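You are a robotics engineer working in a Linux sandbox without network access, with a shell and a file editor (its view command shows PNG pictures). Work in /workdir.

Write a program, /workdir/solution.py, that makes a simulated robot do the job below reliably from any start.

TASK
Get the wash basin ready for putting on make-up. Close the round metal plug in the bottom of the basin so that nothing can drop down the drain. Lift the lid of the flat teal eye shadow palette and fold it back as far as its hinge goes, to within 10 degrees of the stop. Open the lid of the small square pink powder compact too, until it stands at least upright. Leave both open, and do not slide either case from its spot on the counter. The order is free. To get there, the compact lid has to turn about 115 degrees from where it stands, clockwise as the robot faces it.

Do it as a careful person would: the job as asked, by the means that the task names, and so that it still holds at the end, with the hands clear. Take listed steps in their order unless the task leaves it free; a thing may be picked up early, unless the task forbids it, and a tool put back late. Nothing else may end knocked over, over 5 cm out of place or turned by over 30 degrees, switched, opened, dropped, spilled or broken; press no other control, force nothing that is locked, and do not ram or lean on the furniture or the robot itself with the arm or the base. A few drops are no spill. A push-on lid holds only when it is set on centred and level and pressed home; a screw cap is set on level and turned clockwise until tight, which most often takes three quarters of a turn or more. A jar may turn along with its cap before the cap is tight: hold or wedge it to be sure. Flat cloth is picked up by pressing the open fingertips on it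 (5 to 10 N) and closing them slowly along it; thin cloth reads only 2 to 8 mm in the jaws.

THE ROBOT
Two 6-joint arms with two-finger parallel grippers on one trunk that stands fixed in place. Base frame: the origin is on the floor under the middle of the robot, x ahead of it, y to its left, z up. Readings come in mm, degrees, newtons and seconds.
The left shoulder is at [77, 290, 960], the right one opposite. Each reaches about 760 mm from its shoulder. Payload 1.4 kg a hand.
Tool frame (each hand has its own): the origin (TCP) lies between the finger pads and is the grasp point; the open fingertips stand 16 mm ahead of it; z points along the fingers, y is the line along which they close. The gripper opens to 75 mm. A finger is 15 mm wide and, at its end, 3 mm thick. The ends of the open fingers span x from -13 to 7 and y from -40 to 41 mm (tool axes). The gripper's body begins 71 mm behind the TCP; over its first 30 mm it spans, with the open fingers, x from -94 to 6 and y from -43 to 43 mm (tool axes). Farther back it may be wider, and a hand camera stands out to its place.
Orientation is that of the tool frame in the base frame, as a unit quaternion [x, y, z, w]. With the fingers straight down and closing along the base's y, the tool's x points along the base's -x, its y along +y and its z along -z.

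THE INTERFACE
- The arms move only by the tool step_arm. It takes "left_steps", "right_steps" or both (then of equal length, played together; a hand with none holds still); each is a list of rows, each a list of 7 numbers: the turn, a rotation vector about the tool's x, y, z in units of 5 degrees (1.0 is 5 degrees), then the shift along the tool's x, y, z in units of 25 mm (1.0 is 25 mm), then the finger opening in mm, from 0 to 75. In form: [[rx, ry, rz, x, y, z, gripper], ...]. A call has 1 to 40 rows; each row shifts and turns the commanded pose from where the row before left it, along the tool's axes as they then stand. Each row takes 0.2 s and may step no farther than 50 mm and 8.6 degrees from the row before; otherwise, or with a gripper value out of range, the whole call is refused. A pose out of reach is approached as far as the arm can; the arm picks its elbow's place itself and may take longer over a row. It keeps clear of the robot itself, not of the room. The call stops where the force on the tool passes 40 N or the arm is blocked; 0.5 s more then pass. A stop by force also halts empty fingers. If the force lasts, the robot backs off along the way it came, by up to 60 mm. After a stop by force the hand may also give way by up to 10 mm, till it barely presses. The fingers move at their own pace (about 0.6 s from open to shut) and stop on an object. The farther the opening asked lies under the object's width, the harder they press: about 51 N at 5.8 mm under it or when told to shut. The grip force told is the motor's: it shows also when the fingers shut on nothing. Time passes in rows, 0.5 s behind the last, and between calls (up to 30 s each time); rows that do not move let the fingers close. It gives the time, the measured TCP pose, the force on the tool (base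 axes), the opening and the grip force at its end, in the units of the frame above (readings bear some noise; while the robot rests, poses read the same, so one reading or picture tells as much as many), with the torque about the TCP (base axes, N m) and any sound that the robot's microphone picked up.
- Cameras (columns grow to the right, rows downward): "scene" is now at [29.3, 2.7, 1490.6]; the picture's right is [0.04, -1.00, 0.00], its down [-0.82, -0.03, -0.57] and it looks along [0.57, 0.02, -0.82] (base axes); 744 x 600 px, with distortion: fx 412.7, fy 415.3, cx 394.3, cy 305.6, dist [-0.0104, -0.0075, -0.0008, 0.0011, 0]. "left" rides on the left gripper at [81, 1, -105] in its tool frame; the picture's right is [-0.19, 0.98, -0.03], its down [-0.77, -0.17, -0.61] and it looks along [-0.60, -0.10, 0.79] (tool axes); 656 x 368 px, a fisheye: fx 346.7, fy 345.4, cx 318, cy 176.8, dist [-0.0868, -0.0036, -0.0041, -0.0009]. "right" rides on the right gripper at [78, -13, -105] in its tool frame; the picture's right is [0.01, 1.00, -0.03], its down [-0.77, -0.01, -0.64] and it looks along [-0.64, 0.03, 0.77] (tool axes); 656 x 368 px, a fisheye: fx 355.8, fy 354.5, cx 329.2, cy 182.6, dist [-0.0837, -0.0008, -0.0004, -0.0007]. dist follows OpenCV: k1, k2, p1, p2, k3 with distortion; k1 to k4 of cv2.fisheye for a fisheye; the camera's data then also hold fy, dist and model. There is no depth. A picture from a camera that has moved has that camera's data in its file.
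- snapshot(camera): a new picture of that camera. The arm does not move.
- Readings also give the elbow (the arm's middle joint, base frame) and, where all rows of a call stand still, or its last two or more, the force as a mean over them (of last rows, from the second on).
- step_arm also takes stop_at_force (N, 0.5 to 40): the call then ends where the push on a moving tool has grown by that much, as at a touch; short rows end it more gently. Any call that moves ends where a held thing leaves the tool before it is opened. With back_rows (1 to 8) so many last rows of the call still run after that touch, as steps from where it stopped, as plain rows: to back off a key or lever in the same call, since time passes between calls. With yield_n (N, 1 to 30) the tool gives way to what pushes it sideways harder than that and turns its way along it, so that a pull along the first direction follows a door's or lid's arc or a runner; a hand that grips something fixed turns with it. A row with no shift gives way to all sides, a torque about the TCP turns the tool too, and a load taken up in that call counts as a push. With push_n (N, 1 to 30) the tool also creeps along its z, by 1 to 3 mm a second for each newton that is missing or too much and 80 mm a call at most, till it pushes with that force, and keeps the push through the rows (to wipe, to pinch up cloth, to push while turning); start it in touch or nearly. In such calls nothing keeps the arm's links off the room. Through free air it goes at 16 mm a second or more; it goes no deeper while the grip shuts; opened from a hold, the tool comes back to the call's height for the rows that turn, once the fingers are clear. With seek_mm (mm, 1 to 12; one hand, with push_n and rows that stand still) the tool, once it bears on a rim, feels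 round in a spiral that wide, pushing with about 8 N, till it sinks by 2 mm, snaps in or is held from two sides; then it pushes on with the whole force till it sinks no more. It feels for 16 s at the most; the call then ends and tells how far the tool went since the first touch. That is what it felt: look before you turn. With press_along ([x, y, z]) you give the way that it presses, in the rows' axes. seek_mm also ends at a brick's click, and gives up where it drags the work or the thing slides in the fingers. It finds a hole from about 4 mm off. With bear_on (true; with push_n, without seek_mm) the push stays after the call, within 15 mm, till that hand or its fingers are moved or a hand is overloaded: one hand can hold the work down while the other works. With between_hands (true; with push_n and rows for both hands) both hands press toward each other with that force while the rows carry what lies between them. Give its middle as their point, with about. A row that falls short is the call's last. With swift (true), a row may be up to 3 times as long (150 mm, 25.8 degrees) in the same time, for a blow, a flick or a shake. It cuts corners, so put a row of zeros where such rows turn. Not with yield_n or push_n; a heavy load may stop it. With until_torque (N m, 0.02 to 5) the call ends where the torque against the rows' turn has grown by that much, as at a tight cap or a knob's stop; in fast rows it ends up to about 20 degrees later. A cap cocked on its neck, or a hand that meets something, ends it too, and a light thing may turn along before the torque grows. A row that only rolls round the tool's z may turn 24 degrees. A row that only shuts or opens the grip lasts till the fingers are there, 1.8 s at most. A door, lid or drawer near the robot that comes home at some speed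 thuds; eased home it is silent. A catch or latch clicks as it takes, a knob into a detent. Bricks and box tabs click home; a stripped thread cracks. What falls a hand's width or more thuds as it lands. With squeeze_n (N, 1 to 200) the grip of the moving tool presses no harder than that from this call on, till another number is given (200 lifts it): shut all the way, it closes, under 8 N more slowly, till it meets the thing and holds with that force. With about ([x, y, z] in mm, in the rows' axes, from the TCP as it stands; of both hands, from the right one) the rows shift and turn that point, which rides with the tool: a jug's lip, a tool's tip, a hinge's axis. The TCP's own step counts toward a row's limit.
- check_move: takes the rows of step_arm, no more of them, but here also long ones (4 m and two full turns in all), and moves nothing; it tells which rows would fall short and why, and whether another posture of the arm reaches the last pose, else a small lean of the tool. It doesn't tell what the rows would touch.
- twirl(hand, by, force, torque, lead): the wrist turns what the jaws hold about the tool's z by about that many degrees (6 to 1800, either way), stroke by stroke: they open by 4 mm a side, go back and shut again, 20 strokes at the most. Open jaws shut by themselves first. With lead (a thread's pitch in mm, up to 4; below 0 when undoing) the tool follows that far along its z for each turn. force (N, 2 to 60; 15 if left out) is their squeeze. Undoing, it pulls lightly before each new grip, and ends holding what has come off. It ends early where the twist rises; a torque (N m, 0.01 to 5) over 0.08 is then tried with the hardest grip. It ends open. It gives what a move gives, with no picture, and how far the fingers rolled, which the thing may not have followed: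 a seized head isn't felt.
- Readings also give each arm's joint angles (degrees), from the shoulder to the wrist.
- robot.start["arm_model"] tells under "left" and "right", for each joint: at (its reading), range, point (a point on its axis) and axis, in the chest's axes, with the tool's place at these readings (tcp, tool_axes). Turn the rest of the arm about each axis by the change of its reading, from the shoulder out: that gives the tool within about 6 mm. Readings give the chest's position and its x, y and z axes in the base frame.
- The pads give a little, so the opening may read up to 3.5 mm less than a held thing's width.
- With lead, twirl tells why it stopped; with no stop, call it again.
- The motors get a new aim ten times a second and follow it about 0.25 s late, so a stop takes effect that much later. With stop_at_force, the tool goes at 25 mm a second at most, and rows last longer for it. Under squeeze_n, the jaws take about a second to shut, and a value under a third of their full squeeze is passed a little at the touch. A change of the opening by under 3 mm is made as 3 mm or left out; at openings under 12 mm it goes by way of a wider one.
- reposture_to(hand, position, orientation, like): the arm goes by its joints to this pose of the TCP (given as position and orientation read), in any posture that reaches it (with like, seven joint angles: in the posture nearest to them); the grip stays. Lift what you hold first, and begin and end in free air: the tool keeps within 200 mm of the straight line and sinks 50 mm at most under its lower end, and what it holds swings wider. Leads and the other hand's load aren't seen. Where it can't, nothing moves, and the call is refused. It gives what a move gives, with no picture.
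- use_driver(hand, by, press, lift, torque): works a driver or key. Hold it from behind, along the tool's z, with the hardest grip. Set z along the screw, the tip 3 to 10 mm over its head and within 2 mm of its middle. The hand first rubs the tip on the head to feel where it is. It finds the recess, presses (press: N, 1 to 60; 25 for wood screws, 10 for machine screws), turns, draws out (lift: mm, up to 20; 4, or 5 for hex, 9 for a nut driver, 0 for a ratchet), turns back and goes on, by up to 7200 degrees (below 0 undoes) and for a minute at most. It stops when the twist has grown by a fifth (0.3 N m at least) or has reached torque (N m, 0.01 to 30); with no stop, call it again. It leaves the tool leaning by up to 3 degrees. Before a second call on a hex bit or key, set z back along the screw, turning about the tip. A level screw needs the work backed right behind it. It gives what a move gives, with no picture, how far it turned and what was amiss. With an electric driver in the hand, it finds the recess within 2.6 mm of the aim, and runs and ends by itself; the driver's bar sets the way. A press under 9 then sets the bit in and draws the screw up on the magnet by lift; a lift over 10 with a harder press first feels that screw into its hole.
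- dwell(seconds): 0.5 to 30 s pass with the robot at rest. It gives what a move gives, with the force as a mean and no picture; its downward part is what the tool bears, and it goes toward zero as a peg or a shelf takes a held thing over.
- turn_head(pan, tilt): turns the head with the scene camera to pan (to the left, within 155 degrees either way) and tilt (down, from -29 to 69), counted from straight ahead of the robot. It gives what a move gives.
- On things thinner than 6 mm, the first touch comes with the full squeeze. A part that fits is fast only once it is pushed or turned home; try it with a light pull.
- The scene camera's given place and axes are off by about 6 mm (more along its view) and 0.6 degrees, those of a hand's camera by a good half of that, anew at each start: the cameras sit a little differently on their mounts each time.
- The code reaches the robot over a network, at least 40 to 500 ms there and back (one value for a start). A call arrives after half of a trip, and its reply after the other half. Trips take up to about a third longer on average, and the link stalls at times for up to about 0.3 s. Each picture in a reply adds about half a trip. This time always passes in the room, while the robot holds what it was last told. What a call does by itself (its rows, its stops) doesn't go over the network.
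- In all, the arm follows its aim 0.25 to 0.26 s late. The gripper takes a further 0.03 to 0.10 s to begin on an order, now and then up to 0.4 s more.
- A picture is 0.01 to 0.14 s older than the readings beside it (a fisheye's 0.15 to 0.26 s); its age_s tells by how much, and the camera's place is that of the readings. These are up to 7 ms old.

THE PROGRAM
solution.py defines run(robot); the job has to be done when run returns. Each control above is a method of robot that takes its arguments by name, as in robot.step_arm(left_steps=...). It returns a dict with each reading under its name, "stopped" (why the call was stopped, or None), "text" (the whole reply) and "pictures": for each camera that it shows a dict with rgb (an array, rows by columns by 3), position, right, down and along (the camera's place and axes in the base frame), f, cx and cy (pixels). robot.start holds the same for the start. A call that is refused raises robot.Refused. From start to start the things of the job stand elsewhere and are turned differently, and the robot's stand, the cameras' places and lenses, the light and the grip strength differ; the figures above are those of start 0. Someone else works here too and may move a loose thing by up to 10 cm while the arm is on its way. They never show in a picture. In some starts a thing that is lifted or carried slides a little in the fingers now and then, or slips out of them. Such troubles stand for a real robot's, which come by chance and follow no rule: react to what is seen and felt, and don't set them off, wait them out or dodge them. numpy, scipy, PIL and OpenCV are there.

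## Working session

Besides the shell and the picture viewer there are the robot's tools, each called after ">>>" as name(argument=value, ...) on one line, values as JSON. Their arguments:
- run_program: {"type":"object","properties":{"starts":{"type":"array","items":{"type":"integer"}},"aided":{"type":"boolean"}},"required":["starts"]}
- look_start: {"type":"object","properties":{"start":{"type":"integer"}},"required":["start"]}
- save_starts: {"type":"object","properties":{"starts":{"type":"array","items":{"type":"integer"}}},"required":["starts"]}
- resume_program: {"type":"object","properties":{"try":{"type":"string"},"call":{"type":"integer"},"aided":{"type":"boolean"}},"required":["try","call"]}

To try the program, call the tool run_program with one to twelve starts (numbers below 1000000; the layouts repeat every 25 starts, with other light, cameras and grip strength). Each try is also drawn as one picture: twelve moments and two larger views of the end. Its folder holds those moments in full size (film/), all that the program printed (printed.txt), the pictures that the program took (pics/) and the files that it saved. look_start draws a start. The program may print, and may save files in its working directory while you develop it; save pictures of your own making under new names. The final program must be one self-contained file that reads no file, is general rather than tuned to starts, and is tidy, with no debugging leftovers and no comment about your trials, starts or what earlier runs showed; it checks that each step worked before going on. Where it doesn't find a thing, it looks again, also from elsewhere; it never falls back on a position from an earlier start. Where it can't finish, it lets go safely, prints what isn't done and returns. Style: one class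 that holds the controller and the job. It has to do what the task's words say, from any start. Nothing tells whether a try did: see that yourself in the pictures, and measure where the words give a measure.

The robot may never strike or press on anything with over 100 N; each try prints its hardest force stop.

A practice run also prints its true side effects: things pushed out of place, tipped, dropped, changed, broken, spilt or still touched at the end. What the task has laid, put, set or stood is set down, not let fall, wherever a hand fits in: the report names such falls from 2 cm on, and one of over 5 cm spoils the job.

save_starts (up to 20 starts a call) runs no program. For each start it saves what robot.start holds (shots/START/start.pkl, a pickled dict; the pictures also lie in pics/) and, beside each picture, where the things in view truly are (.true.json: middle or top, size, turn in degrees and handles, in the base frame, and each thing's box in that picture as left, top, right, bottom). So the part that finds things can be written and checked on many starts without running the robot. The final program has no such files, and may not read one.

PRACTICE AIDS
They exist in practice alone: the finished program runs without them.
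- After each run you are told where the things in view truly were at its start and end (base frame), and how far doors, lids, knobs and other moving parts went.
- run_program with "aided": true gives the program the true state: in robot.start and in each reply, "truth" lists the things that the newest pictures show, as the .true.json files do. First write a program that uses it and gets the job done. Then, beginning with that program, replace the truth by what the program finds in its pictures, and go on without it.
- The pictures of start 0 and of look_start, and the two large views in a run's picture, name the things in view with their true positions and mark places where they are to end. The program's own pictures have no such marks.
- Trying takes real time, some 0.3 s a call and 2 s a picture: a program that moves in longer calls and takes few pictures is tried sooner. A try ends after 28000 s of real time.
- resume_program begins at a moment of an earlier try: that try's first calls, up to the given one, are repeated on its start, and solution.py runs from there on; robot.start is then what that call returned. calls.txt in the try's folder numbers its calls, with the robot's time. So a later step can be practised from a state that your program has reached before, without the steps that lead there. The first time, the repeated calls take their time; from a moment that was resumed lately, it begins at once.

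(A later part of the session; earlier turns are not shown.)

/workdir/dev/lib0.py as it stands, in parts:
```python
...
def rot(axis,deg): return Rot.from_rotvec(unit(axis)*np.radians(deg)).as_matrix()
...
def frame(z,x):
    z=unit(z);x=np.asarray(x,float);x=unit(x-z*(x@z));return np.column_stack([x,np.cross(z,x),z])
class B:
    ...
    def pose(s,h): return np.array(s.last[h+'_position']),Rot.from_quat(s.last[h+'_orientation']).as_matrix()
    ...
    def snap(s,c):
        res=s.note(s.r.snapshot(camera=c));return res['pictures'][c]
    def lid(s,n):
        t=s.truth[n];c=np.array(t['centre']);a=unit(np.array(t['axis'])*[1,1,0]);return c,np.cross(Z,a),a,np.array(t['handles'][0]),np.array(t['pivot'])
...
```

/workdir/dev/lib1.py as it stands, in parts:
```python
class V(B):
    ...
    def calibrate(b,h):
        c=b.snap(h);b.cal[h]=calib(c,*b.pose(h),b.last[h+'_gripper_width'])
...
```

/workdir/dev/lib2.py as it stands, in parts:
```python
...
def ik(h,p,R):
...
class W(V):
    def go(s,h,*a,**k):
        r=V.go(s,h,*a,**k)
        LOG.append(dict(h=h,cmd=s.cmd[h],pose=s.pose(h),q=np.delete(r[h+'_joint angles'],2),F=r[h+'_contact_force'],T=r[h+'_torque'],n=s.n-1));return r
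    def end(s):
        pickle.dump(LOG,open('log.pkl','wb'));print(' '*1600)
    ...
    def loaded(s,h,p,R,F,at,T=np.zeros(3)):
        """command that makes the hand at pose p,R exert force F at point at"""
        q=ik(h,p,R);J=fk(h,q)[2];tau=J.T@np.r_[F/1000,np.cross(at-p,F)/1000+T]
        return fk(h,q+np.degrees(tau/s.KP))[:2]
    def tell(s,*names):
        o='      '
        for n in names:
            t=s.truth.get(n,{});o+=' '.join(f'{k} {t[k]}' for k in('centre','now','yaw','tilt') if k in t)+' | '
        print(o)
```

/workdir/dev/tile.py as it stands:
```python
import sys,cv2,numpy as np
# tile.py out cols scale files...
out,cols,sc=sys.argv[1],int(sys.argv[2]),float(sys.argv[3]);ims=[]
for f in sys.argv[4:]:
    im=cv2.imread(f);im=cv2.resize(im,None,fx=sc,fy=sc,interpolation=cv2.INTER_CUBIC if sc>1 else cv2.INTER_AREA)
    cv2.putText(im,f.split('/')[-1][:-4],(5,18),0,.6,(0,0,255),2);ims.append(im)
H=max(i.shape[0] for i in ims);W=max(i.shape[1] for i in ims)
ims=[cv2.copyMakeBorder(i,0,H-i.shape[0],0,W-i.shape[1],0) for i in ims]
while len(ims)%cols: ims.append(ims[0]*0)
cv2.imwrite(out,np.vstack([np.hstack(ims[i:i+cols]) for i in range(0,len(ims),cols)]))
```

>>> resume_program(try="017_start20", call=139, aided=true)

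```text
start 20: the program ran to its end; ended at 133 s after 26 calls; force stops 0; side effects: compact tipped; compact was pushed out of place; compact is still touched; picture: runs/019_start20/film.png
truly, at the start (base frame, mm): basin stopper middle [558.0, -75.0, 695.0], slid to 14.0 (shut 0.0, open 14.0); compact lid middle [651.0, 222.0, 808.0], turned to -0.0 degrees (shut 0.0, open 115.0); compact lid middle [282.0, -99.0, 806.0], turned to -0.0 degrees (shut 0.0, open 115.0); bath soap box middle [509.0, -349.0, 1049.0], turned -138.0 degrees; soap pump middle [473.0, -282.0, 967.0], slid to -0.0 (shut 0.0, open 12.0); soap bottle middle [467.0, -286.0, 869.0], turned -173.0 degrees; small rubber duck middle [551.0, -296.0, 1053.0], turned -168.0 degrees; sprayer trigger middle [232.0, -472.0, 679.0], turned to -0.0 degrees (shut 0.0, open 9.0); framed picture middle [111.0, -728.0, 915.0], turned -138.0 degrees; bidet sprayer middle [263.0, -492.0, 659.0], turned 132.0 degrees; body lotion bottle middle [68.0, -667.0, 834.0], turned -150.0 degrees; flush lever middle [108.0, -474.0, 679.0], turned to -0.0 degrees (shut 0.0, open 32.0); tip-out tray middle [452.0, 101.0, 659.0], turned to -0.0 degrees (shut 0.0, open 40.0); eye shadow palette middle [651.0, 222.0, 798.0], turned 173.0 degrees; powder compact middle [282.0, -100.0, 797.0], turned 129.0 degrees; toothbrush middle [599.0, -296.0, 1124.0], turned -48.0 degrees
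truly, at the end (base frame, mm): basin stopper middle [558.0, -75.0, 695.0], slid to 14.0 (shut 0.0, open 14.0); compact lid middle [651.0, 222.0, 808.0], turned to -0.0 degrees (shut 0.0, open 115.0); compact lid middle [307.0, -18.0, 835.0], turned to 42.2 degrees (shut 0.0, open 115.0); powder compact middle [302.0, 3.0, 819.0], turned 134.0 degrees; tip-out tray middle [452.0, 101.0, 659.0], turned to -0.0 degrees (shut 0.0, open 40.0); soap pump middle [473.0, -282.0, 967.0], slid to -0.0 (shut 0.0, open 12.0); soap bottle middle [467.0, -286.0, 869.0], turned -173.0 degrees; cold basin tap middle [599.0, -245.0, 841.0], turned to 0.0 degrees (shut 0.0, open 120.0); small rubber duck middle [551.0, -296.0, 1053.0], turned -168.0 degrees; drain lift rod middle [651.0, -220.0, 864.0], slid to -0.0 (shut 0.0, open 20.0); hot basin tap middle [681.0, -171.0, 841.0], turned to 0.0 degrees (shut 0.0, open 120.0); bath soap box middle [509.0, -349.0, 1049.0], turned -138.0 degrees; toothbrush middle [599.0, -296.0, 1124.0], turned -48.0 degrees; eye shadow palette middle [651.0, 222.0, 798.0], turned 173.0 degrees
truly, parts that move: basin stopper slides from 0 (shut) to 14 (open) mm: 14 at the start, 14 to 14 on the way, 14 at the end; compact lid turns from 0 (shut) to 115 (open) degrees: -0 at the start, -0 to -0 on the way, -0 at the end; compact lid turns from 0 (shut) to 115 (open) degrees: -0 at the start, -0 to -0 on the way, -0 at the end; soap pump slides from 0 (shut) to 12 (open) mm: -0 at the start, -0 to -0 on the way, -0 at the end; sprayer trigger turns from 0 (shut) to 9 (open) degrees: -0 at the start, -0 to -0 on the way, -0 at the end; flush lever turns from 0 (shut) to 32 (open) degrees: -0 at the start, -0 to -0 on the way, -0 at the end; tip-out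 tray turns from 0 (shut) to 40 (open) degrees: -0 at the start, -0 to -0 on the way, -0 at the end; compact lid turns from 0 (shut) to 115 (open) degrees: 0 at the start, 0 to 0 on the way, 0 at the end
r [ 13.4 -23.5  54.6] [-9.5 -6.8 -1. ] F [0.8, -0.5, 6.0] g 50.0 None
[1.3, 1.9, -2.0] [364.5, -40.4, 933.4]
      centre [337.0, -46.0, 924.0] now 0.2 | centre [334.0, -42.0, 916.0] yaw 131.0 tilt 32 | 
22 8 t 130.6 p [301.6 -27.1 929.7] err [ 19.7 -32.8  71.2] [-13.   -8.9  -1.3] F [1.6, -1.0, 9.5] g 50.0 None
[0.6, 1.1, -3.9] [362.2, -41.5, 930.8]
      centre [334.0, -47.0, 921.0] now 0.2 | centre [331.0, -43.0, 913.0] yaw 131.0 tilt 32 | 
24 10 t 132.9 p [276.7  12.2 845.1] err [ 4.3 -3.3  6.8] [-1.5 -1.4  0.1] F [-0.5, 0.4, -0.4] g 50.0 stopped in row 5 (right hand): the held thing left the tool; the commanded pose is now the measured one
   TEXT stopped in row 5 (right hand): the held thing left the tool; the commanded pose is now the measured one
[-0.5, -0.4, 0.1] [364.2, -43.1, 930.6]
      centre [307.0, -18.0, 835.0] now 42.2 | centre [302.0, 3.0, 819.0] yaw 134.0 tilt 50 |
```

```bash
cd /workdir && D=$(ls -d runs/* | tail -1); grep -v '^---' $D/printed.txt | cut -c1-200; python dev/tile.py dev/t.png 2 1 $(ls $D/pics/*right.png | sed -n '5p;$p') $(ls $D/pics/*left.png | tail -2)
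```

```text
4  t 112.4 p [311.  -25.3 946.5] err [ 1.2 -1.2 -0. ] [0.  0.1 0. ] F [1.9, -0.7, -0.8] g 74.9 None
5  t 114.0 p [311.4 -24.9 946.4] err [ 1.6 -0.8 -0.1] [ 0.1  0.1 -0.1] F [0.1, 0.2, -1.0] g 50.0 None
6  t 114.9 p [311.4 -24.9 946.4] err [ 1.6 -0.8 -0.1] [ 0.1  0.1 -0.1] F [1.6, -0.8, 0.0] g 50.0 None
      centre [343.0, -45.0, 934.0] now 0.0 | centre [340.0, -41.0, 927.0] yaw 132.0 tilt 30 | 
9 10 t 117.6 p [370.5 -35.8 942.5] err [-1.4  0.9 -5.4] [0.1 1.1 0.5] F [7.8, 3.5, 2.5] g 13.3 None
      centre [341.0, -44.0, 928.0] now 0.1 | centre [337.0, -40.0, 921.0] yaw 132.0 tilt 32 | 
11 20 t 120.0 p [368.8 -37.4 940.1] err [-1.5  0.9 -5. ] [0.  1.  0.5] F [8.5, 2.7, 1.2] g 13.3 None
      centre [340.0, -44.0, 928.0] now 0.1 | centre [337.0, -41.0, 921.0] yaw 131.0 tilt 32 | 
13 30 t 122.3 p [366.8 -38.6 936.6] err [-1.8  1.1 -5.3] [ 0.1  1.4 -0.1] F [4.9, 1.8, 0.7] g 13.3 None
      centre [339.0, -44.0, 927.0] now 0.2 | centre [336.0, -41.0, 919.0] yaw 131.0 tilt 32 | 
16 2 t 124.7 p [308.4 -24.3 938.5] err [ 4.3 -6.6 18.5] [-3.3 -2.5 -0.4] F [-0.9, 0.9, 2.8] g 50.0 None
[4.3, 1.6, 0.2] [366.9, -38.8, 936.3]
      centre [339.0, -44.0, 927.0] now 0.1 | centre [336.0, -41.0, 919.0] yaw 131.0 tilt 32 | 
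18 4 t 126.6 p [306.6 -25.  936.6] err [  8.1 -14.4  37.3] [-6.2 -4.7 -0.6] F [0.5, -0.7, 3.9] g 50.0 None
[3.0, 0.5, -0.9] [366.0, -39.2, 935.3]
      centre [338.0, -45.0, 926.0] now 0.1 | centre [335.0, -41.0, 918.0] yaw 131.0 tilt 32 | 
20 6 t 128.5 p [304.2 -26.2 933.6] err [ 13.4 -23.5  54.6] [-9.5 -6.8 -1. ] F [0.8, -0.5, 6.0] g 50.0 None
[1.3, 1.9, -2.0] [364.5, -40.4, 933.4]
      centre [337.0, -46.0, 924.0] now 0.2 | centre [334.0, -42.0, 916.0] yaw 131.0 tilt 32 | 
22 8 t 130.6 p [301.6 -27.1 929.7] err [ 19.7 -32.8  71.2] [-13.   -8.9  -1.3] F [1.6, -1.0, 9.5] g 50.0 None
[0.6, 1.1, -3.9] [362.2, -41.5, 930.8]
      centre [334.0, -47.0, 921.0] now 0.2 | centre [331.0, -43.0, 913.0] yaw 131.0 tilt 32 | 
24 10 t 132.9 p [276.7  12.2 845.1] err [ 4.3 -3.3  6.8] [-1.5 -1.4  0.1] F [-0.5, 0.4, -0.4] g 50.0 stopped in row 5 (right hand): the held thing left the tool; the commanded pose is now the measured
   TEXT stopped in row 5 (right hand): the held thing left the tool; the commanded pose is now the measured one
[-0.5, -0.4, 0.1] [364.2, -43.1, 930.6]
      centre [307.0, -18.0, 835.0] now 42.2 | centre [302.0, 3.0, 819.0] yaw 134.0 tilt 50 | 
                                                                                                                                                                                                        
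```

View /workdir/dev/t.png

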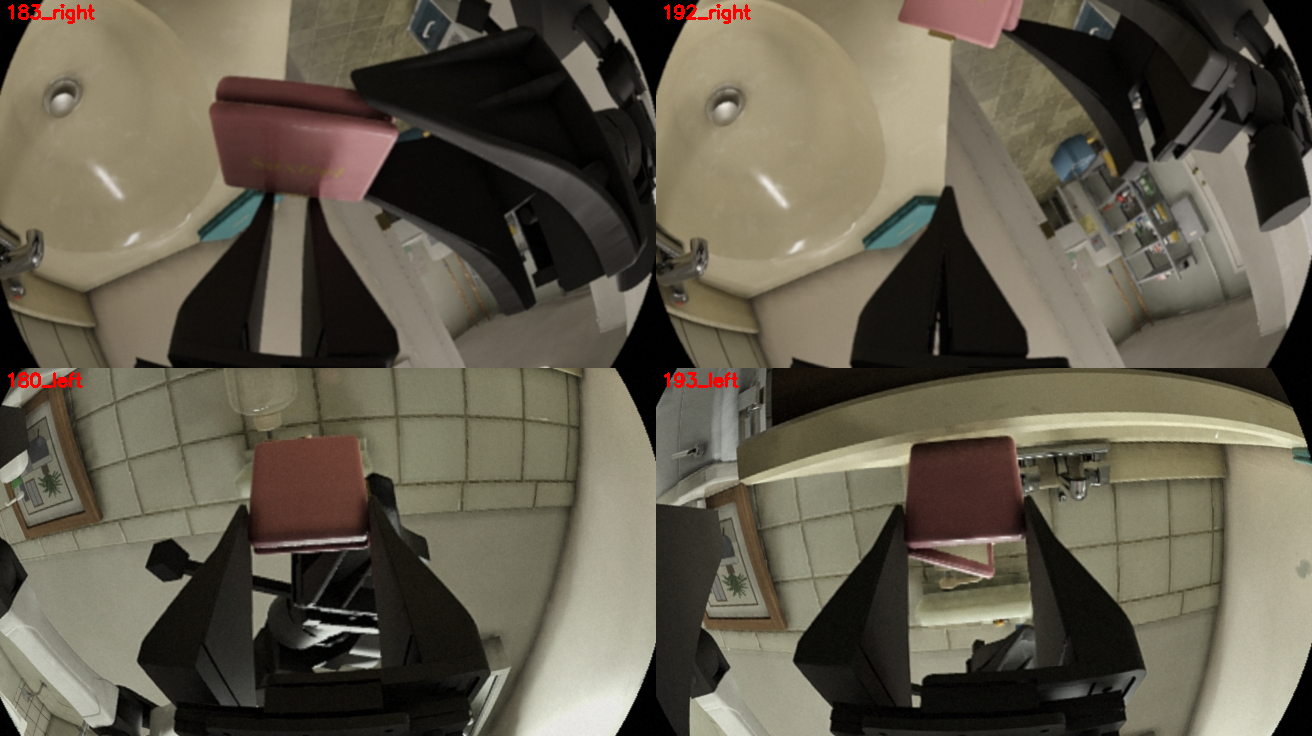

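```bash
cd /workdir && tail -2 runs/019_start20/calls.txt; cat > dev/e9.py <<'E'
def run(robot):
    b=W(robot);h='left'
    b.grip['right']=0;b.grip['left']=0
    b.go('right',[330,-190,950],frame(-Z,[-1,-.6,0]),g=75)
    b.snap('left')
    p=b.pose(h)[0]
    b.go(h,p+Z*35);b.go(h,p+Z*35+[5,-105,0],mm=15);b.snap('left');b.tell('clid','powder compact')
    z=b.truth['powder compact']['centre'][2]
    b.go(h,b.cmd[h][0]-Z*(z-812),mm=4);b.snap('left');b.tell('clid','powder compact')
    b.go(h,g=75);b.snap('left');b.tell('clid','powder compact')
    b.go(h,b.cmd[h][0]+[-20,60,30],mm=10);b.go(h,[304,160,970],frame(-Z,[-1,0,0]))
    b.snap('scene');b.calibrate('right');b.tell('clid','powder compact')
    b.end()
E
dev/mk e9
```

```text
164 133.0 s snapshot
165 133.3 s snapshot
```

>>> resume_program(try="019_start20", call=165, aided=true)

```text
start 20: the program ran to its end; ended at 147 s after 13 calls; force stops 0; side effects: none; picture: runs/020_start20/film.png
truly, at the start (base frame, mm): basin stopper middle [558.0, -75.0, 695.0], slid to 14.0 (shut 0.0, open 14.0); compact lid middle [651.0, 222.0, 808.0], turned to -0.0 degrees (shut 0.0, open 115.0); compact lid middle [282.0, -99.0, 806.0], turned to -0.0 degrees (shut 0.0, open 115.0); bath soap box middle [509.0, -349.0, 1049.0], turned -138.0 degrees; soap pump middle [473.0, -282.0, 967.0], slid to -0.0 (shut 0.0, open 12.0); soap bottle middle [467.0, -286.0, 869.0], turned -173.0 degrees; small rubber duck middle [551.0, -296.0, 1053.0], turned -168.0 degrees; sprayer trigger middle [232.0, -472.0, 679.0], turned to -0.0 degrees (shut 0.0, open 9.0); framed picture middle [111.0, -728.0, 915.0], turned -138.0 degrees; bidet sprayer middle [263.0, -492.0, 659.0], turned 132.0 degrees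; body lotion bottle middle [68.0, -667.0, 834.0], turned -150.0 degrees; flush lever middle [108.0, -474.0, 679.0], turned to -0.0 degrees (shut 0.0, open 32.0); tip-out tray middle [452.0, 101.0, 659.0], turned to -0.0 degrees (shut 0.0, open 40.0); eye shadow palette middle [651.0, 222.0, 798.0], turned 173.0 degrees; powder compact middle [282.0, -100.0, 797.0], turned 129.0 degrees; toothbrush middle [599.0, -296.0, 1124.0], turned -48.0 degrees
truly, at the end (base frame, mm): basin stopper middle [558.0, -75.0, 695.0], slid to 14.0 (shut 0.0, open 14.0); compact lid middle [651.0, 222.0, 808.0], turned to -0.0 degrees (shut 0.0, open 115.0); compact lid middle [301.0, -111.0, 822.0], turned to 40.8 degrees (shut 0.0, open 115.0); powder compact middle [306.0, -106.0, 797.0], turned 135.0 degrees; soap pump middle [473.0, -282.0, 967.0], slid to -0.0 (shut 0.0, open 12.0); soap bottle middle [467.0, -286.0, 869.0], turned -173.0 degrees; bath soap box middle [509.0, -349.0, 1049.0], turned -138.0 degrees; small rubber duck middle [551.0, -296.0, 1053.0], turned -168.0 degrees; cold basin tap middle [599.0, -245.0, 841.0], turned to 0.0 degrees (shut 0.0, open 120.0); tip-out tray middle [452.0, 101.0, 659.0], turned to -0.0 degrees (shut 0.0, open 40.0); drain lift rod middle [651.0, -220.0, 864.0], slid to -0.0 (shut 0.0, open 20.0); toothbrush middle [599.0, -296.0, 1124.0], turned -48.0 degrees; hot basin tap middle [681.0, -171.0, 841.0], turned to 0.0 degrees (shut 0.0, open 120.0); sprayer trigger middle [232.0, -472.0, 679.0], turned to -0.0 degrees (shut 0.0, open 9.0); toilet roll middle [343.0, -315.0, 528.0], turned 132.0 degrees; bidet sprayer middle [263.0, -492.0, 659.0], turned 132.0 degrees
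truly, parts that move: basin stopper slides from 0 (shut) to 14 (open) mm: 14 at the start, 14 to 14 on the way, 14 at the end; compact lid turns from 0 (shut) to 115 (open) degrees: -0 at the start, -0 to -0 on the way, -0 at the end; compact lid turns from 0 (shut) to 115 (open) degrees: -0 at the start, -0 to -0 on the way, -0 at the end; soap pump slides from 0 (shut) to 12 (open) mm: -0 at the start, -0 to -0 on the way, -0 at the end; sprayer trigger turns from 0 (shut) to 9 (open) degrees: -0 at the start, -0 to -0 on the way, -0 at the end; flush lever turns from 0 (shut) to 32 (open) degrees: -0 at the start, -0 to -0 on the way, -0 at the end; tip-out tray turns from 0 (shut) to 40 (open) degrees: -0 at the start, -0 to -0 on the way, -0 at the end; compact lid turns from 0 (shut) to 115 (open) degrees: 0 at the start, 0 to 0 on the way, 0 at the end
18.0] yaw 134.0 tilt 50 | 
8  t 143.4 p [282.  -94.5 845.8] err [ 0.3 -1.8  4.7] [-0.4 -0.3 -0.3] F [0.5, 0.5, 3.0] g 74.9 None
      centre [301.0, -111.0, 822.0] now 40.8 | centre [306.0, -106.0, 797.0] yaw 135.0 tilt 0 | 
10  t 145.2 p [271.9 -64.8 853.4] err [ 10.2 -32.1 -17.7] [0.2 0.2 0.1] F [1.8, -5.2, -3.9] g 74.9 None
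   TEXT left hand out of reach, approached as far as the arm can: row 4 (row 4: the arm would meet the robot's body; short by 5.0 mm and 0.0 degrees)
11  t 146.1 p [271.9 -64.8 853.3] err [ -32.1 -224.8 -116.7] [-27.1 -61.  -43. ] F [0.2, -2.3, -2.7] g 74.9 None
   TEXT left hand out of reach, approached as far as the arm can: row 1 (row 1: the arm would meet the robot's body; short by 18.0 mm and 7.0 degrees)
calib [-1.6  0.3  0.6] [-0. -0. -0.] [ 0.1  0.  -0.1 -0. ]
      centre [301.0, -111.0, 822.0] now 40.8 | centre [306.0, -106.0, 797.0] yaw 135.0 tilt 0 |
```

```bash
cd /workdir && D=$(ls -d runs/* | tail -1); grep -v '^---' $D/printed.txt | cut -c1-200; python dev/tile.py dev/t.png 2 1 $(ls $D/pics/*.png | tail -4); tail -1 $D/calls.txt
```

```text
1  t 135.5 p [ 329.4 -187.4  946.3] err [-0.6  2.6 -3.7] [ 0.2  0.6 -0. ] F [2.3, -0.2, -1.0] g 74.9 None
3  t 136.8 p [273.9  15.3 871.5] err [-2.8  3.  -8.6] [ 1.1  0.7 -0.1] F [1.6, 0.9, 0.2] g 50.0 None
4  t 139.1 p [280.3 -90.4 879. ] err [-1.4  2.3 -1.1] [ 0.2  0.1 -0.5] F [-1.2, 6.2, 1.1] g 50.0 None
      centre [313.0, -120.0, 867.0] now 42.2 | centre [307.0, -99.0, 851.0] yaw 134.0 tilt 50 | 
6  t 142.0 p [282.  -93.9 845.7] err [ 0.3 -1.2  4.6] [-0.2 -0.1 -0.2] F [0.5, 0.4, 3.0] g 50.0 None
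      centre [314.0, -124.0, 834.0] now 42.1 | centre [309.0, -103.0, 818.0] yaw 134.0 tilt 50 | 
8  t 143.4 p [282.  -94.5 845.8] err [ 0.3 -1.8  4.7] [-0.4 -0.3 -0.3] F [0.5, 0.5, 3.0] g 74.9 None
      centre [301.0, -111.0, 822.0] now 40.8 | centre [306.0, -106.0, 797.0] yaw 135.0 tilt 0 | 
10  t 145.2 p [271.9 -64.8 853.4] err [ 10.2 -32.1 -17.7] [0.2 0.2 0.1] F [1.8, -5.2, -3.9] g 74.9 None
   TEXT left hand out of reach, approached as far as the arm can: row 4 (row 4: the arm would meet the robot's body; short by 5.0 mm and 0.0 degrees)
11  t 146.1 p [271.9 -64.8 853.3] err [ -32.1 -224.8 -116.7] [-27.1 -61.  -43. ] F [0.2, -2.3, -2.7] g 74.9 None
   TEXT left hand out of reach, approached as far as the arm can: row 1 (row 1: the arm would meet the robot's body; short by 18.0 mm and 7.0 degrees)
calib [-1.6  0.3  0.6] [-0. -0. -0.] [ 0.1  0.  -0.1 -0. ]
      centre [301.0, -111.0, 822.0] now 40.8 | centre [306.0, -106.0, 797.0] yaw 135.0 tilt 0 | 
                                                                                                                                                                                                        
178 146.5 s snapshot
```

View /workdir/dev/t.png

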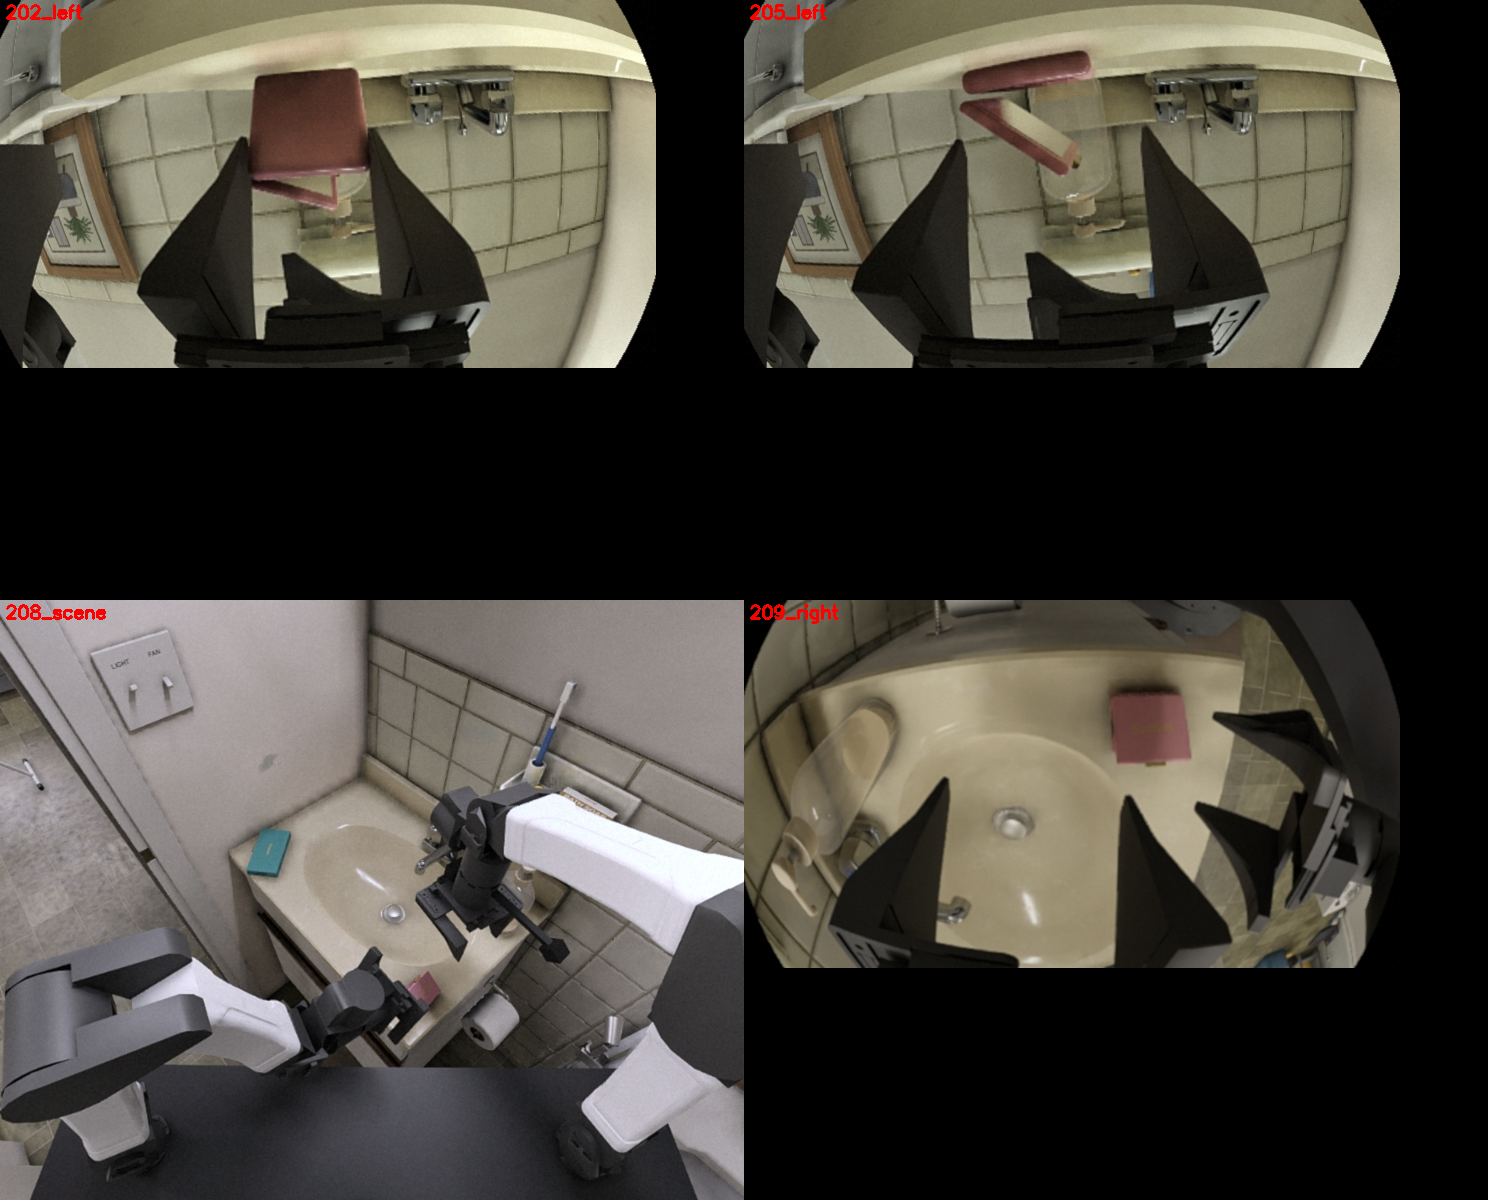

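```bash
cd /workdir && cat > dev/e9.py <<'E'
def run(robot):
    b=W(robot);h='left'
    b.snap('left')
    c,n,a,hd,pv=b.lid('clid');print(c,hd,pv)
    R=b.pose(h)[1];R=rot(np.cross(Z,R[:,2]),10)@R
    off=np.array([3.5,12,-16.2]);Rt=Rot.from_rotvec(np.radians([5,.4,-1.2])).as_matrix()@R
    tip=pv+n*33+Z*55
    p0=tip-Rt@[5,0,16]-off
    b.go(h,b.pose(h)[0]+[15,-15,25],R,g=0,mm=8);b.go(h,p0,mm=8);b.snap(h)
    b.quiet=True
    for d in range(0,75,4):
        r=b.go(h,way=[(p0-Z*d+n*max(0,d-25)*.3,R)]*3,mm=2);b.snap(h)
        print(d,b.pose(h)[0],np.round(ik(h,*b.cmd[h])-np.delete(r[h+'_joint angles'],2),2).tolist(),b.truth['clid']['now'],b.truth['powder compact']['centre'],[l for l in r['text'].split('\n') if 'ound' in l or 'lick' in l or 'reach' in l])
    b.end()
E
dev/mk e9
```

```text
(no output)
```

>>> resume_program(try="020_start20", call=178, aided=true)

```text
start 20: the program ran to its end; ended at 186 s after 42 calls; force stops 0; side effects: compact/lid is still touched; picture: runs/021_start20/film.png
truly, at the start (base frame, mm): basin stopper middle [558.0, -75.0, 695.0], slid to 14.0 (shut 0.0, open 14.0); compact lid middle [651.0, 222.0, 808.0], turned to -0.0 degrees (shut 0.0, open 115.0); compact lid middle [282.0, -99.0, 806.0], turned to -0.0 degrees (shut 0.0, open 115.0); bath soap box middle [509.0, -349.0, 1049.0], turned -138.0 degrees; soap pump middle [473.0, -282.0, 967.0], slid to -0.0 (shut 0.0, open 12.0); soap bottle middle [467.0, -286.0, 869.0], turned -173.0 degrees; small rubber duck middle [551.0, -296.0, 1053.0], turned -168.0 degrees; sprayer trigger middle [232.0, -472.0, 679.0], turned to -0.0 degrees (shut 0.0, open 9.0); framed picture middle [111.0, -728.0, 915.0], turned -138.0 degrees; bidet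 sprayer middle [263.0, -492.0, 659.0], turned 132.0 degrees; body lotion bottle middle [68.0, -667.0, 834.0], turned -150.0 degrees; flush lever middle [108.0, -474.0, 679.0], turned to -0.0 degrees (shut 0.0, open 32.0); tip-out tray middle [452.0, 101.0, 659.0], turned to -0.0 degrees (shut 0.0, open 40.0); eye shadow palette middle [651.0, 222.0, 798.0], turned 173.0 degrees; powder compact middle [282.0, -100.0, 797.0], turned 129.0 degrees; toothbrush middle [599.0, -296.0, 1124.0], turned -48.0 degrees
truly, at the end (base frame, mm): basin stopper middle [558.0, -75.0, 695.0], slid to 14.0 (shut 0.0, open 14.0); compact lid middle [651.0, 222.0, 808.0], turned to -0.0 degrees (shut 0.0, open 115.0); compact lid middle [307.0, -106.0, 808.0], turned to 3.9 degrees (shut 0.0, open 115.0); powder compact middle [306.0, -106.0, 797.0], turned 135.0 degrees; soap pump middle [473.0, -282.0, 967.0], slid to -0.0 (shut 0.0, open 12.0); soap bottle middle [467.0, -286.0, 869.0], turned -173.0 degrees; bath soap box middle [509.0, -349.0, 1049.0], turned -138.0 degrees; small rubber duck middle [551.0, -296.0, 1053.0], turned -168.0 degrees; tip-out tray middle [452.0, 101.0, 659.0], turned to -0.0 degrees (shut 0.0, open 40.0); cold basin tap middle [599.0, -245.0, 841.0], turned to 0.0 degrees (shut 0.0, open 120.0); drain lift rod middle [651.0, -220.0, 864.0], slid to -0.0 (shut 0.0, open 20.0); toothbrush middle [599.0, -296.0, 1124.0], turned -48.0 degrees; hot basin tap middle [681.0, -171.0, 841.0], turned to 0.0 degrees (shut 0.0, open 120.0); toilet roll middle [343.0, -315.0, 528.0], turned 132.0 degrees; sprayer trigger middle [232.0, -472.0, 679.0], turned to -0.0 degrees (shut 0.0, open 9.0); bidet sprayer middle [263.0, -492.0, 659.0], turned 132.0 degrees
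truly, parts that move: basin stopper slides from 0 (shut) to 14 (open) mm: 14 at the start, 14 to 14 on the way, 14 at the end; compact lid turns from 0 (shut) to 115 (open) degrees: -0 at the start, -0 to -0 on the way, -0 at the end; compact lid turns from 0 (shut) to 115 (open) degrees: -0 at the start, -0 to -0 on the way, -0 at the end; soap pump slides from 0 (shut) to 12 (open) mm: -0 at the start, -0 to -0 on the way, -0 at the end; sprayer trigger turns from 0 (shut) to 9 (open) degrees: -0 at the start, -0 to -0 on the way, -0 at the end; flush lever turns from 0 (shut) to 32 (open) degrees: -0 at the start, -0 to -0 on the way, -0 at the end; tip-out tray turns from 0 (shut) to 40 (open) degrees: -0 at the start, -0 to -0 on the way, -0 at the end; compact lid turns from 0 (shut) to 115 (open) degrees: 42.2 at the start, 42.2 to 42.2 on the way, 42.2 at the end
2 [306.0, -106.0, 797.0] []
40 [ 305.4 -103.2  858.9] [-0.12, 1.64, -0.13, -0.51, -0.26, -0.21] 30.8 [306.0, -106.0, 797.0] []
44 [ 306.  -102.1  854.5] [-0.11, 1.65, -0.21, -0.47, -0.31, -0.22] 25.7 [306.0, -106.0, 797.0] []
48 [ 306.3 -101.4  850.6] [-0.19, 1.78, -0.3, -0.52, -0.35, -0.33] 20.9 [306.0, -106.0, 797.0] []
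52 [ 307.9 -100.4  846.1] [-0.07, 1.62, -0.3, -0.37, -0.2, -0.34] 15.5 [306.0, -106.0, 797.0] []
56 [308.  -99.5 841.7] [-0.15, 1.67, -0.43, -0.43, -0.25, -0.34] 10.0 [306.0, -106.0, 797.0] []
60 [309.4 -98.9 838.9] [-0.03, 1.84, -0.27, -0.67, -0.2, -0.35] 6.5 [306.0, -106.0, 797.0] []
64 [311.  -98.5 837.1] [-0.02, 2.02, -0.32, -0.42, -0.24, -0.36] 4.3 [306.0, -106.0, 797.0] []
68 [ 313.2 -100.5  836.5] [-0.1, 2.11, -0.29, 0.44, -0.29, -0.37] 4.0 [306.0, -106.0, 797.0] []
72 [ 315.6 -102.5  836.2] [-0.08, 2.21, -0.18, 1.01, -0.24, -0.38] 3.9 [306.0, -106.0, 797.0] []
```

```bash
cd /workdir && D=$(ls -d runs/* | tail -1); grep -v '^---' $D/printed.txt | cut -c1-200; python dev/tile.py dev/t.png 2 1 $(ls $D/pics/*left.png | sed -n '3p;9p;15p;$p'); tail -1 $D/calls.txt
```

```text
[ 301. -111.  822.] [315. -97. 840.] [ 289. -124.  803.]
2  t 149.1 p [285.3 -75.3 874. ] err [-1.5  4.6 -4.3] [ 0.6 -0.1 -0.1] F [-0.5, -0.2, -3.7] g 0.0 None
3  t 150.6 p [ 301.2 -103.4  893.3] err [-0.9  2.5  5.2] [-0.5 -0.7 -0. ] F [-2.7, 4.9, 1.3] g 0.0 None
0 [ 301.3 -103.5  892.5] [-0.05, 1.16, -1.05, 0.67, -0.21, 0.29] 40.8 [306.0, -106.0, 797.0] []
4 [ 300.5 -103.6  889.8] [-0.15, 1.3, -0.68, -0.24, -0.21, 0.19] 40.8 [306.0, -106.0, 797.0] []
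8 [ 301.6 -104.7  887.4] [-0.05, 1.36, -0.33, -0.35, -0.21, 0.19] 40.8 [306.0, -106.0, 797.0] []
12 [ 302.3 -105.8  885.1] [-0.05, 1.43, -0.09, -0.46, -0.21, 0.19] 40.8 [306.0, -106.0, 797.0] []
16 [ 302.  -105.1  880.4] [-0.05, 1.41, -0.16, -0.57, -0.21, 0.19] 40.8 [306.0, -106.0, 797.0] []
20 [ 301.9 -105.1  877.2] [-0.05, 1.6, -0.25, -0.67, -0.21, 0.19] 40.8 [306.0, -106.0, 797.0] []
24 [ 302.5 -106.2  874. ] [-0.05, 1.41, 0.05, -0.68, -0.21, 0.19] 40.8 [306.0, -106.0, 797.0] []
28 [ 303.3 -104.8  869.9] [0.02, 1.58, -0.1, -0.73, -0.22, 0.11] 40.8 [306.0, -106.0, 797.0] []
32 [ 304.7 -104.   865.8] [0.14, 1.55, -0.13, -0.49, -0.17, 0.0] 39.3 [307.0, -106.0, 797.0] []
36 [ 305. -104.  862.] [-0.04, 1.54, -0.07, -0.55, -0.21, -0.1] 35.2 [306.0, -106.0, 797.0] []
40 [ 305.4 -103.2  858.9] [-0.12, 1.64, -0.13, -0.51, -0.26, -0.21] 30.8 [306.0, -106.0, 797.0] []
44 [ 306.  -102.1  854.5] [-0.11, 1.65, -0.21, -0.47, -0.31, -0.22] 25.7 [306.0, -106.0, 797.0] []
48 [ 306.3 -101.4  850.6] [-0.19, 1.78, -0.3, -0.52, -0.35, -0.33] 20.9 [306.0, -106.0, 797.0] []
52 [ 307.9 -100.4  846.1] [-0.07, 1.62, -0.3, -0.37, -0.2, -0.34] 15.5 [306.0, -106.0, 797.0] []
56 [308.  -99.5 841.7] [-0.15, 1.67, -0.43, -0.43, -0.25, -0.34] 10.0 [306.0, -106.0, 797.0] []
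60 [309.4 -98.9 838.9] [-0.03, 1.84, -0.27, -0.67, -0.2, -0.35] 6.5 [306.0, -106.0, 797.0] []
64 [311.  -98.5 837.1] [-0.02, 2.02, -0.32, -0.42, -0.24, -0.36] 4.3 [306.0, -106.0, 797.0] []
68 [ 313.2 -100.5  836.5] [-0.1, 2.11, -0.29, 0.44, -0.29, -0.37] 4.0 [306.0, -106.0, 797.0] []
72 [ 315.6 -102.5  836.2] [-0.08, 2.21, -0.18, 1.01, -0.24, -0.38] 3.9 [306.0, -106.0, 797.0] []
                                                                                                                                                                                                        
220 186.2 s snapshot
```

View /workdir/dev/t.png

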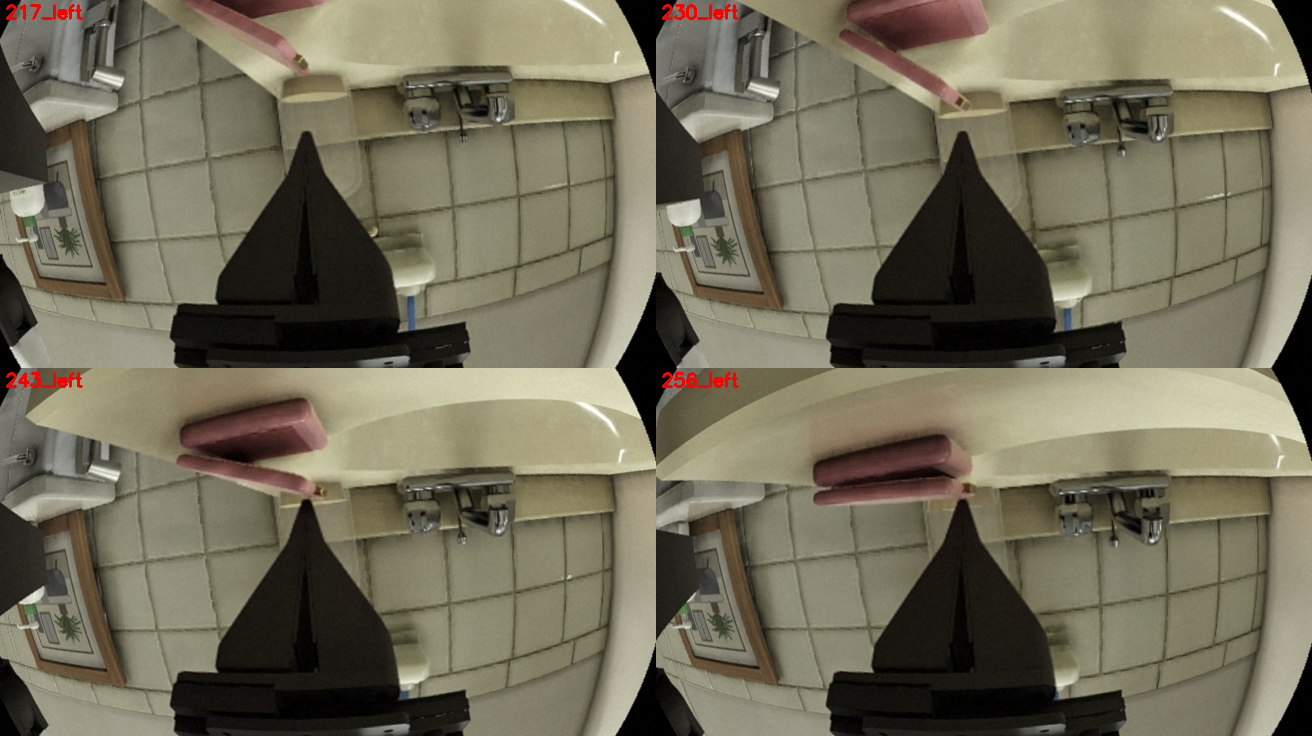

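```bash
cd /workdir && cat > dev/e9.py <<'E'
def run(robot):
    b=W(robot);h='left'
    b.snap('left');b.grip[h]=0
    c,n,a,hd,pv=b.lid('clid')
    p,R=b.pose(h)
    b.quiet=True
    for F in (1,2,3,4,5,6,7,8,9,10,12):
        r=b.go(h,way=[b.loaded(h,p,R,-Z*F,p+R@[5,0,16])]*3,mm=4);b.snap(h)
        print(F,b.pose(h)[0],np.round(ik(h,*b.cmd[h])-np.delete(r[h+'_joint angles'],2),2).tolist(),r[h+'_contact_force'],b.truth['clid']['now'],b.truth['powder compact']['centre'],[l for l in r['text'].split('\n') if 'ound' in l or 'lick' in l or 'reach' in l])
    b.end()
E
dev/mk e9
```

```text
(no output)
```

>>> resume_program(try="021_start20", call=216, aided=true)

```text
start 20: the program ran to its end; ended at 204 s after 23 calls; force stops 0; side effects: compact/lid is still touched; picture: runs/022_start20/film.png
truly, at the start (base frame, mm): basin stopper middle [558.0, -75.0, 695.0], slid to 14.0 (shut 0.0, open 14.0); compact lid middle [651.0, 222.0, 808.0], turned to -0.0 degrees (shut 0.0, open 115.0); compact lid middle [282.0, -99.0, 806.0], turned to -0.0 degrees (shut 0.0, open 115.0); bath soap box middle [509.0, -349.0, 1049.0], turned -138.0 degrees; soap pump middle [473.0, -282.0, 967.0], slid to -0.0 (shut 0.0, open 12.0); soap bottle middle [467.0, -286.0, 869.0], turned -173.0 degrees; small rubber duck middle [551.0, -296.0, 1053.0], turned -168.0 degrees; sprayer trigger middle [232.0, -472.0, 679.0], turned to -0.0 degrees (shut 0.0, open 9.0); framed picture middle [111.0, -728.0, 915.0], turned -138.0 degrees; bidet sprayer middle [263.0, -492.0, 659.0], turned 132.0 degrees; body lotion bottle middle [68.0, -667.0, 834.0], turned -150.0 degrees; flush lever middle [108.0, -474.0, 679.0], turned to -0.0 degrees (shut 0.0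, open 32.0); tip-out tray middle [452.0, 101.0, 659.0], turned to -0.0 degrees (shut 0.0, open 40.0); eye shadow palette middle [651.0, 222.0, 798.0], turned 173.0 degrees; powder compact middle [282.0, -100.0, 797.0], turned 129.0 degrees; toothbrush middle [599.0, -296.0, 1124.0], turned -48.0 degrees
truly, at the end (base frame, mm): basin stopper middle [558.0, -75.0, 695.0], slid to 14.0 (shut 0.0, open 14.0); compact lid middle [651.0, 222.0, 808.0], turned to -0.0 degrees (shut 0.0, open 115.0); compact lid middle [307.0, -105.0, 806.0], turned to -0.0 degrees (shut 0.0, open 115.0); powder compact middle [306.0, -106.0, 797.0], turned 135.0 degrees; soap pump middle [473.0, -282.0, 967.0], slid to -0.0 (shut 0.0, open 12.0); soap bottle middle [467.0, -286.0, 869.0], turned -173.0 degrees; bath soap box middle [509.0, -349.0, 1049.0], turned -138.0 degrees; small rubber duck middle [551.0, -296.0, 1053.0], turned -168.0 degrees; tip-out tray middle [452.0, 101.0, 659.0], turned to -0.0 degrees (shut 0.0, open 40.0); cold basin tap middle [599.0, -245.0, 841.0], turned to 0.0 degrees (shut 0.0, open 120.0); drain lift rod middle [651.0, -220.0, 864.0], slid to -0.0 (shut 0.0, open 20.0); toothbrush middle [599.0, -296.0, 1124.0], turned -48.0 degrees; hot basin tap middle [681.0, -171.0, 841.0], turned to 0.0 degrees (shut 0.0, open 120.0); toilet roll middle [343.0, -315.0, 528.0], turned 132.0 degrees; sprayer trigger middle [232.0, -472.0, 679.0], turned to -0.0 degrees (shut 0.0, open 9.0); bidet sprayer middle [263.0, -492.0, 659.0], turned 132.0 degrees
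truly, parts that move: basin stopper slides from 0 (shut) to 14 (open) mm: 14 at the start, 14 to 14 on the way, 14 at the end; compact lid turns from 0 (shut) to 115 (open) degrees: -0 at the start, -0 to -0 on the way, -0 at the end; compact lid turns from 0 (shut) to 115 (open) degrees: -0 at the start, -0 to -0 on the way, -0 at the end; soap pump slides from 0 (shut) to 12 (open) mm: -0 at the start, -0 to -0 on the way, -0 at the end; sprayer trigger turns from 0 (shut) to 9 (open) degrees: -0 at the start, -0 to -0 on the way, -0 at the end; flush lever turns from 0 (shut) to 32 (open) degrees: -0 at the start, -0 to -0 on the way, -0 at the end; tip-out tray turns from 0 (shut) to 40 (open) degrees: -0 at the start, -0 to -0 on the way, -0 at the end; compact lid turns from 0 (shut) to 115 (open) degrees: 40.8 at the start, -0 to 40.8 on the way, -0 at the end
06.0, -106.0, 797.0] []
4 [310.1 -98.8 834.5] [0.05, 0.97, 0.81, 4.84, 0.11, 0.48] [-0.4, -0.9, 6.4] 3.2 [306.0, -106.0, 797.0] []
5 [309.4 -98.7 833.8] [-0.05, 1.2, 1.06, 5.68, 0.12, 0.38] [-0.4, 0.8, 6.5] 2.8 [306.0, -106.0, 797.0] []
6 [308.7 -96.7 831.1] [0.05, 1.43, 1.1, 6.63, 0.03, 0.37] [0.0, 0.4, 7.6] -0.0 [306.0, -106.0, 797.0] ['heard: click']
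7 [309.2 -96.  830.8] [0.15, 1.76, 1.35, 7.57, -0.16, 0.47] [-0.9, -0.5, 7.3] -0.0 [306.0, -106.0, 797.0] []
8 [309.9 -95.5 830.3] [0.25, 1.99, 1.7, 8.32, -0.25, 0.77] [-1.0, 2.2, 8.4] -0.0 [306.0, -106.0, 797.0] []
9 [309.5 -95.3 829.8] [0.15, 2.32, 1.95, 9.36, -0.53, 0.77] [-0.3, -1.3, 9.5] -0.0 [306.0, -106.0, 797.0] []
10 [309.2 -94.4 829.1] [0.15, 2.65, 2.2, 10.11, -0.42, 0.77] [-1.8, 1.1, 10.9] -0.0 [306.0, -106.0, 797.0] []
12 [309.3 -93.4 828.1] [0.15, 3.21, 2.5, 12.3, -0.7, 0.77] [-1.1, 0.0, 11.7] -0.0 [306.0, -106.0, 797.0] []
```

```bash
cd /workdir && D=$(ls -d runs/* | tail -1); grep -v '^---' $D/printed.txt | cut -c1-260; python dev/tile.py dev/t.png 2 1 $(ls $D/pics/*left.png | sed -n '3p;$p'); tail -1 $D/calls.txt
```

```text
1 [310.8 -99.  836.3] [-0.05, 0.08, 0.06, 1.8, 0.07, 0.28] [0.1, -0.9, 2.5] 3.9 [306.0, -106.0, 797.0] []
2 [310.7 -98.8 835.8] [0.05, 0.41, 0.11, 3.05, 0.18, 0.48] [-0.7, 0.2, 3.4] 3.7 [306.0, -106.0, 797.0] []
3 [310.3 -98.9 835. ] [0.05, 0.64, 0.56, 3.69, 0.19, 0.48] [-2.0, 2.1, 4.2] 3.4 [306.0, -106.0, 797.0] []
4 [310.1 -98.8 834.5] [0.05, 0.97, 0.81, 4.84, 0.11, 0.48] [-0.4, -0.9, 6.4] 3.2 [306.0, -106.0, 797.0] []
5 [309.4 -98.7 833.8] [-0.05, 1.2, 1.06, 5.68, 0.12, 0.38] [-0.4, 0.8, 6.5] 2.8 [306.0, -106.0, 797.0] []
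6 [308.7 -96.7 831.1] [0.05, 1.43, 1.1, 6.63, 0.03, 0.37] [0.0, 0.4, 7.6] -0.0 [306.0, -106.0, 797.0] ['heard: click']
7 [309.2 -96.  830.8] [0.15, 1.76, 1.35, 7.57, -0.16, 0.47] [-0.9, -0.5, 7.3] -0.0 [306.0, -106.0, 797.0] []
8 [309.9 -95.5 830.3] [0.25, 1.99, 1.7, 8.32, -0.25, 0.77] [-1.0, 2.2, 8.4] -0.0 [306.0, -106.0, 797.0] []
9 [309.5 -95.3 829.8] [0.15, 2.32, 1.95, 9.36, -0.53, 0.77] [-0.3, -1.3, 9.5] -0.0 [306.0, -106.0, 797.0] []
10 [309.2 -94.4 829.1] [0.15, 2.65, 2.2, 10.11, -0.42, 0.77] [-1.8, 1.1, 10.9] -0.0 [306.0, -106.0, 797.0] []
12 [309.3 -93.4 828.1] [0.15, 3.21, 2.5, 12.3, -0.7, 0.77] [-1.1, 0.0, 11.7] -0.0 [306.0, -106.0, 797.0] []
                                                                                                                                                                                                                                                                    
239 204.2 s snapshot
```

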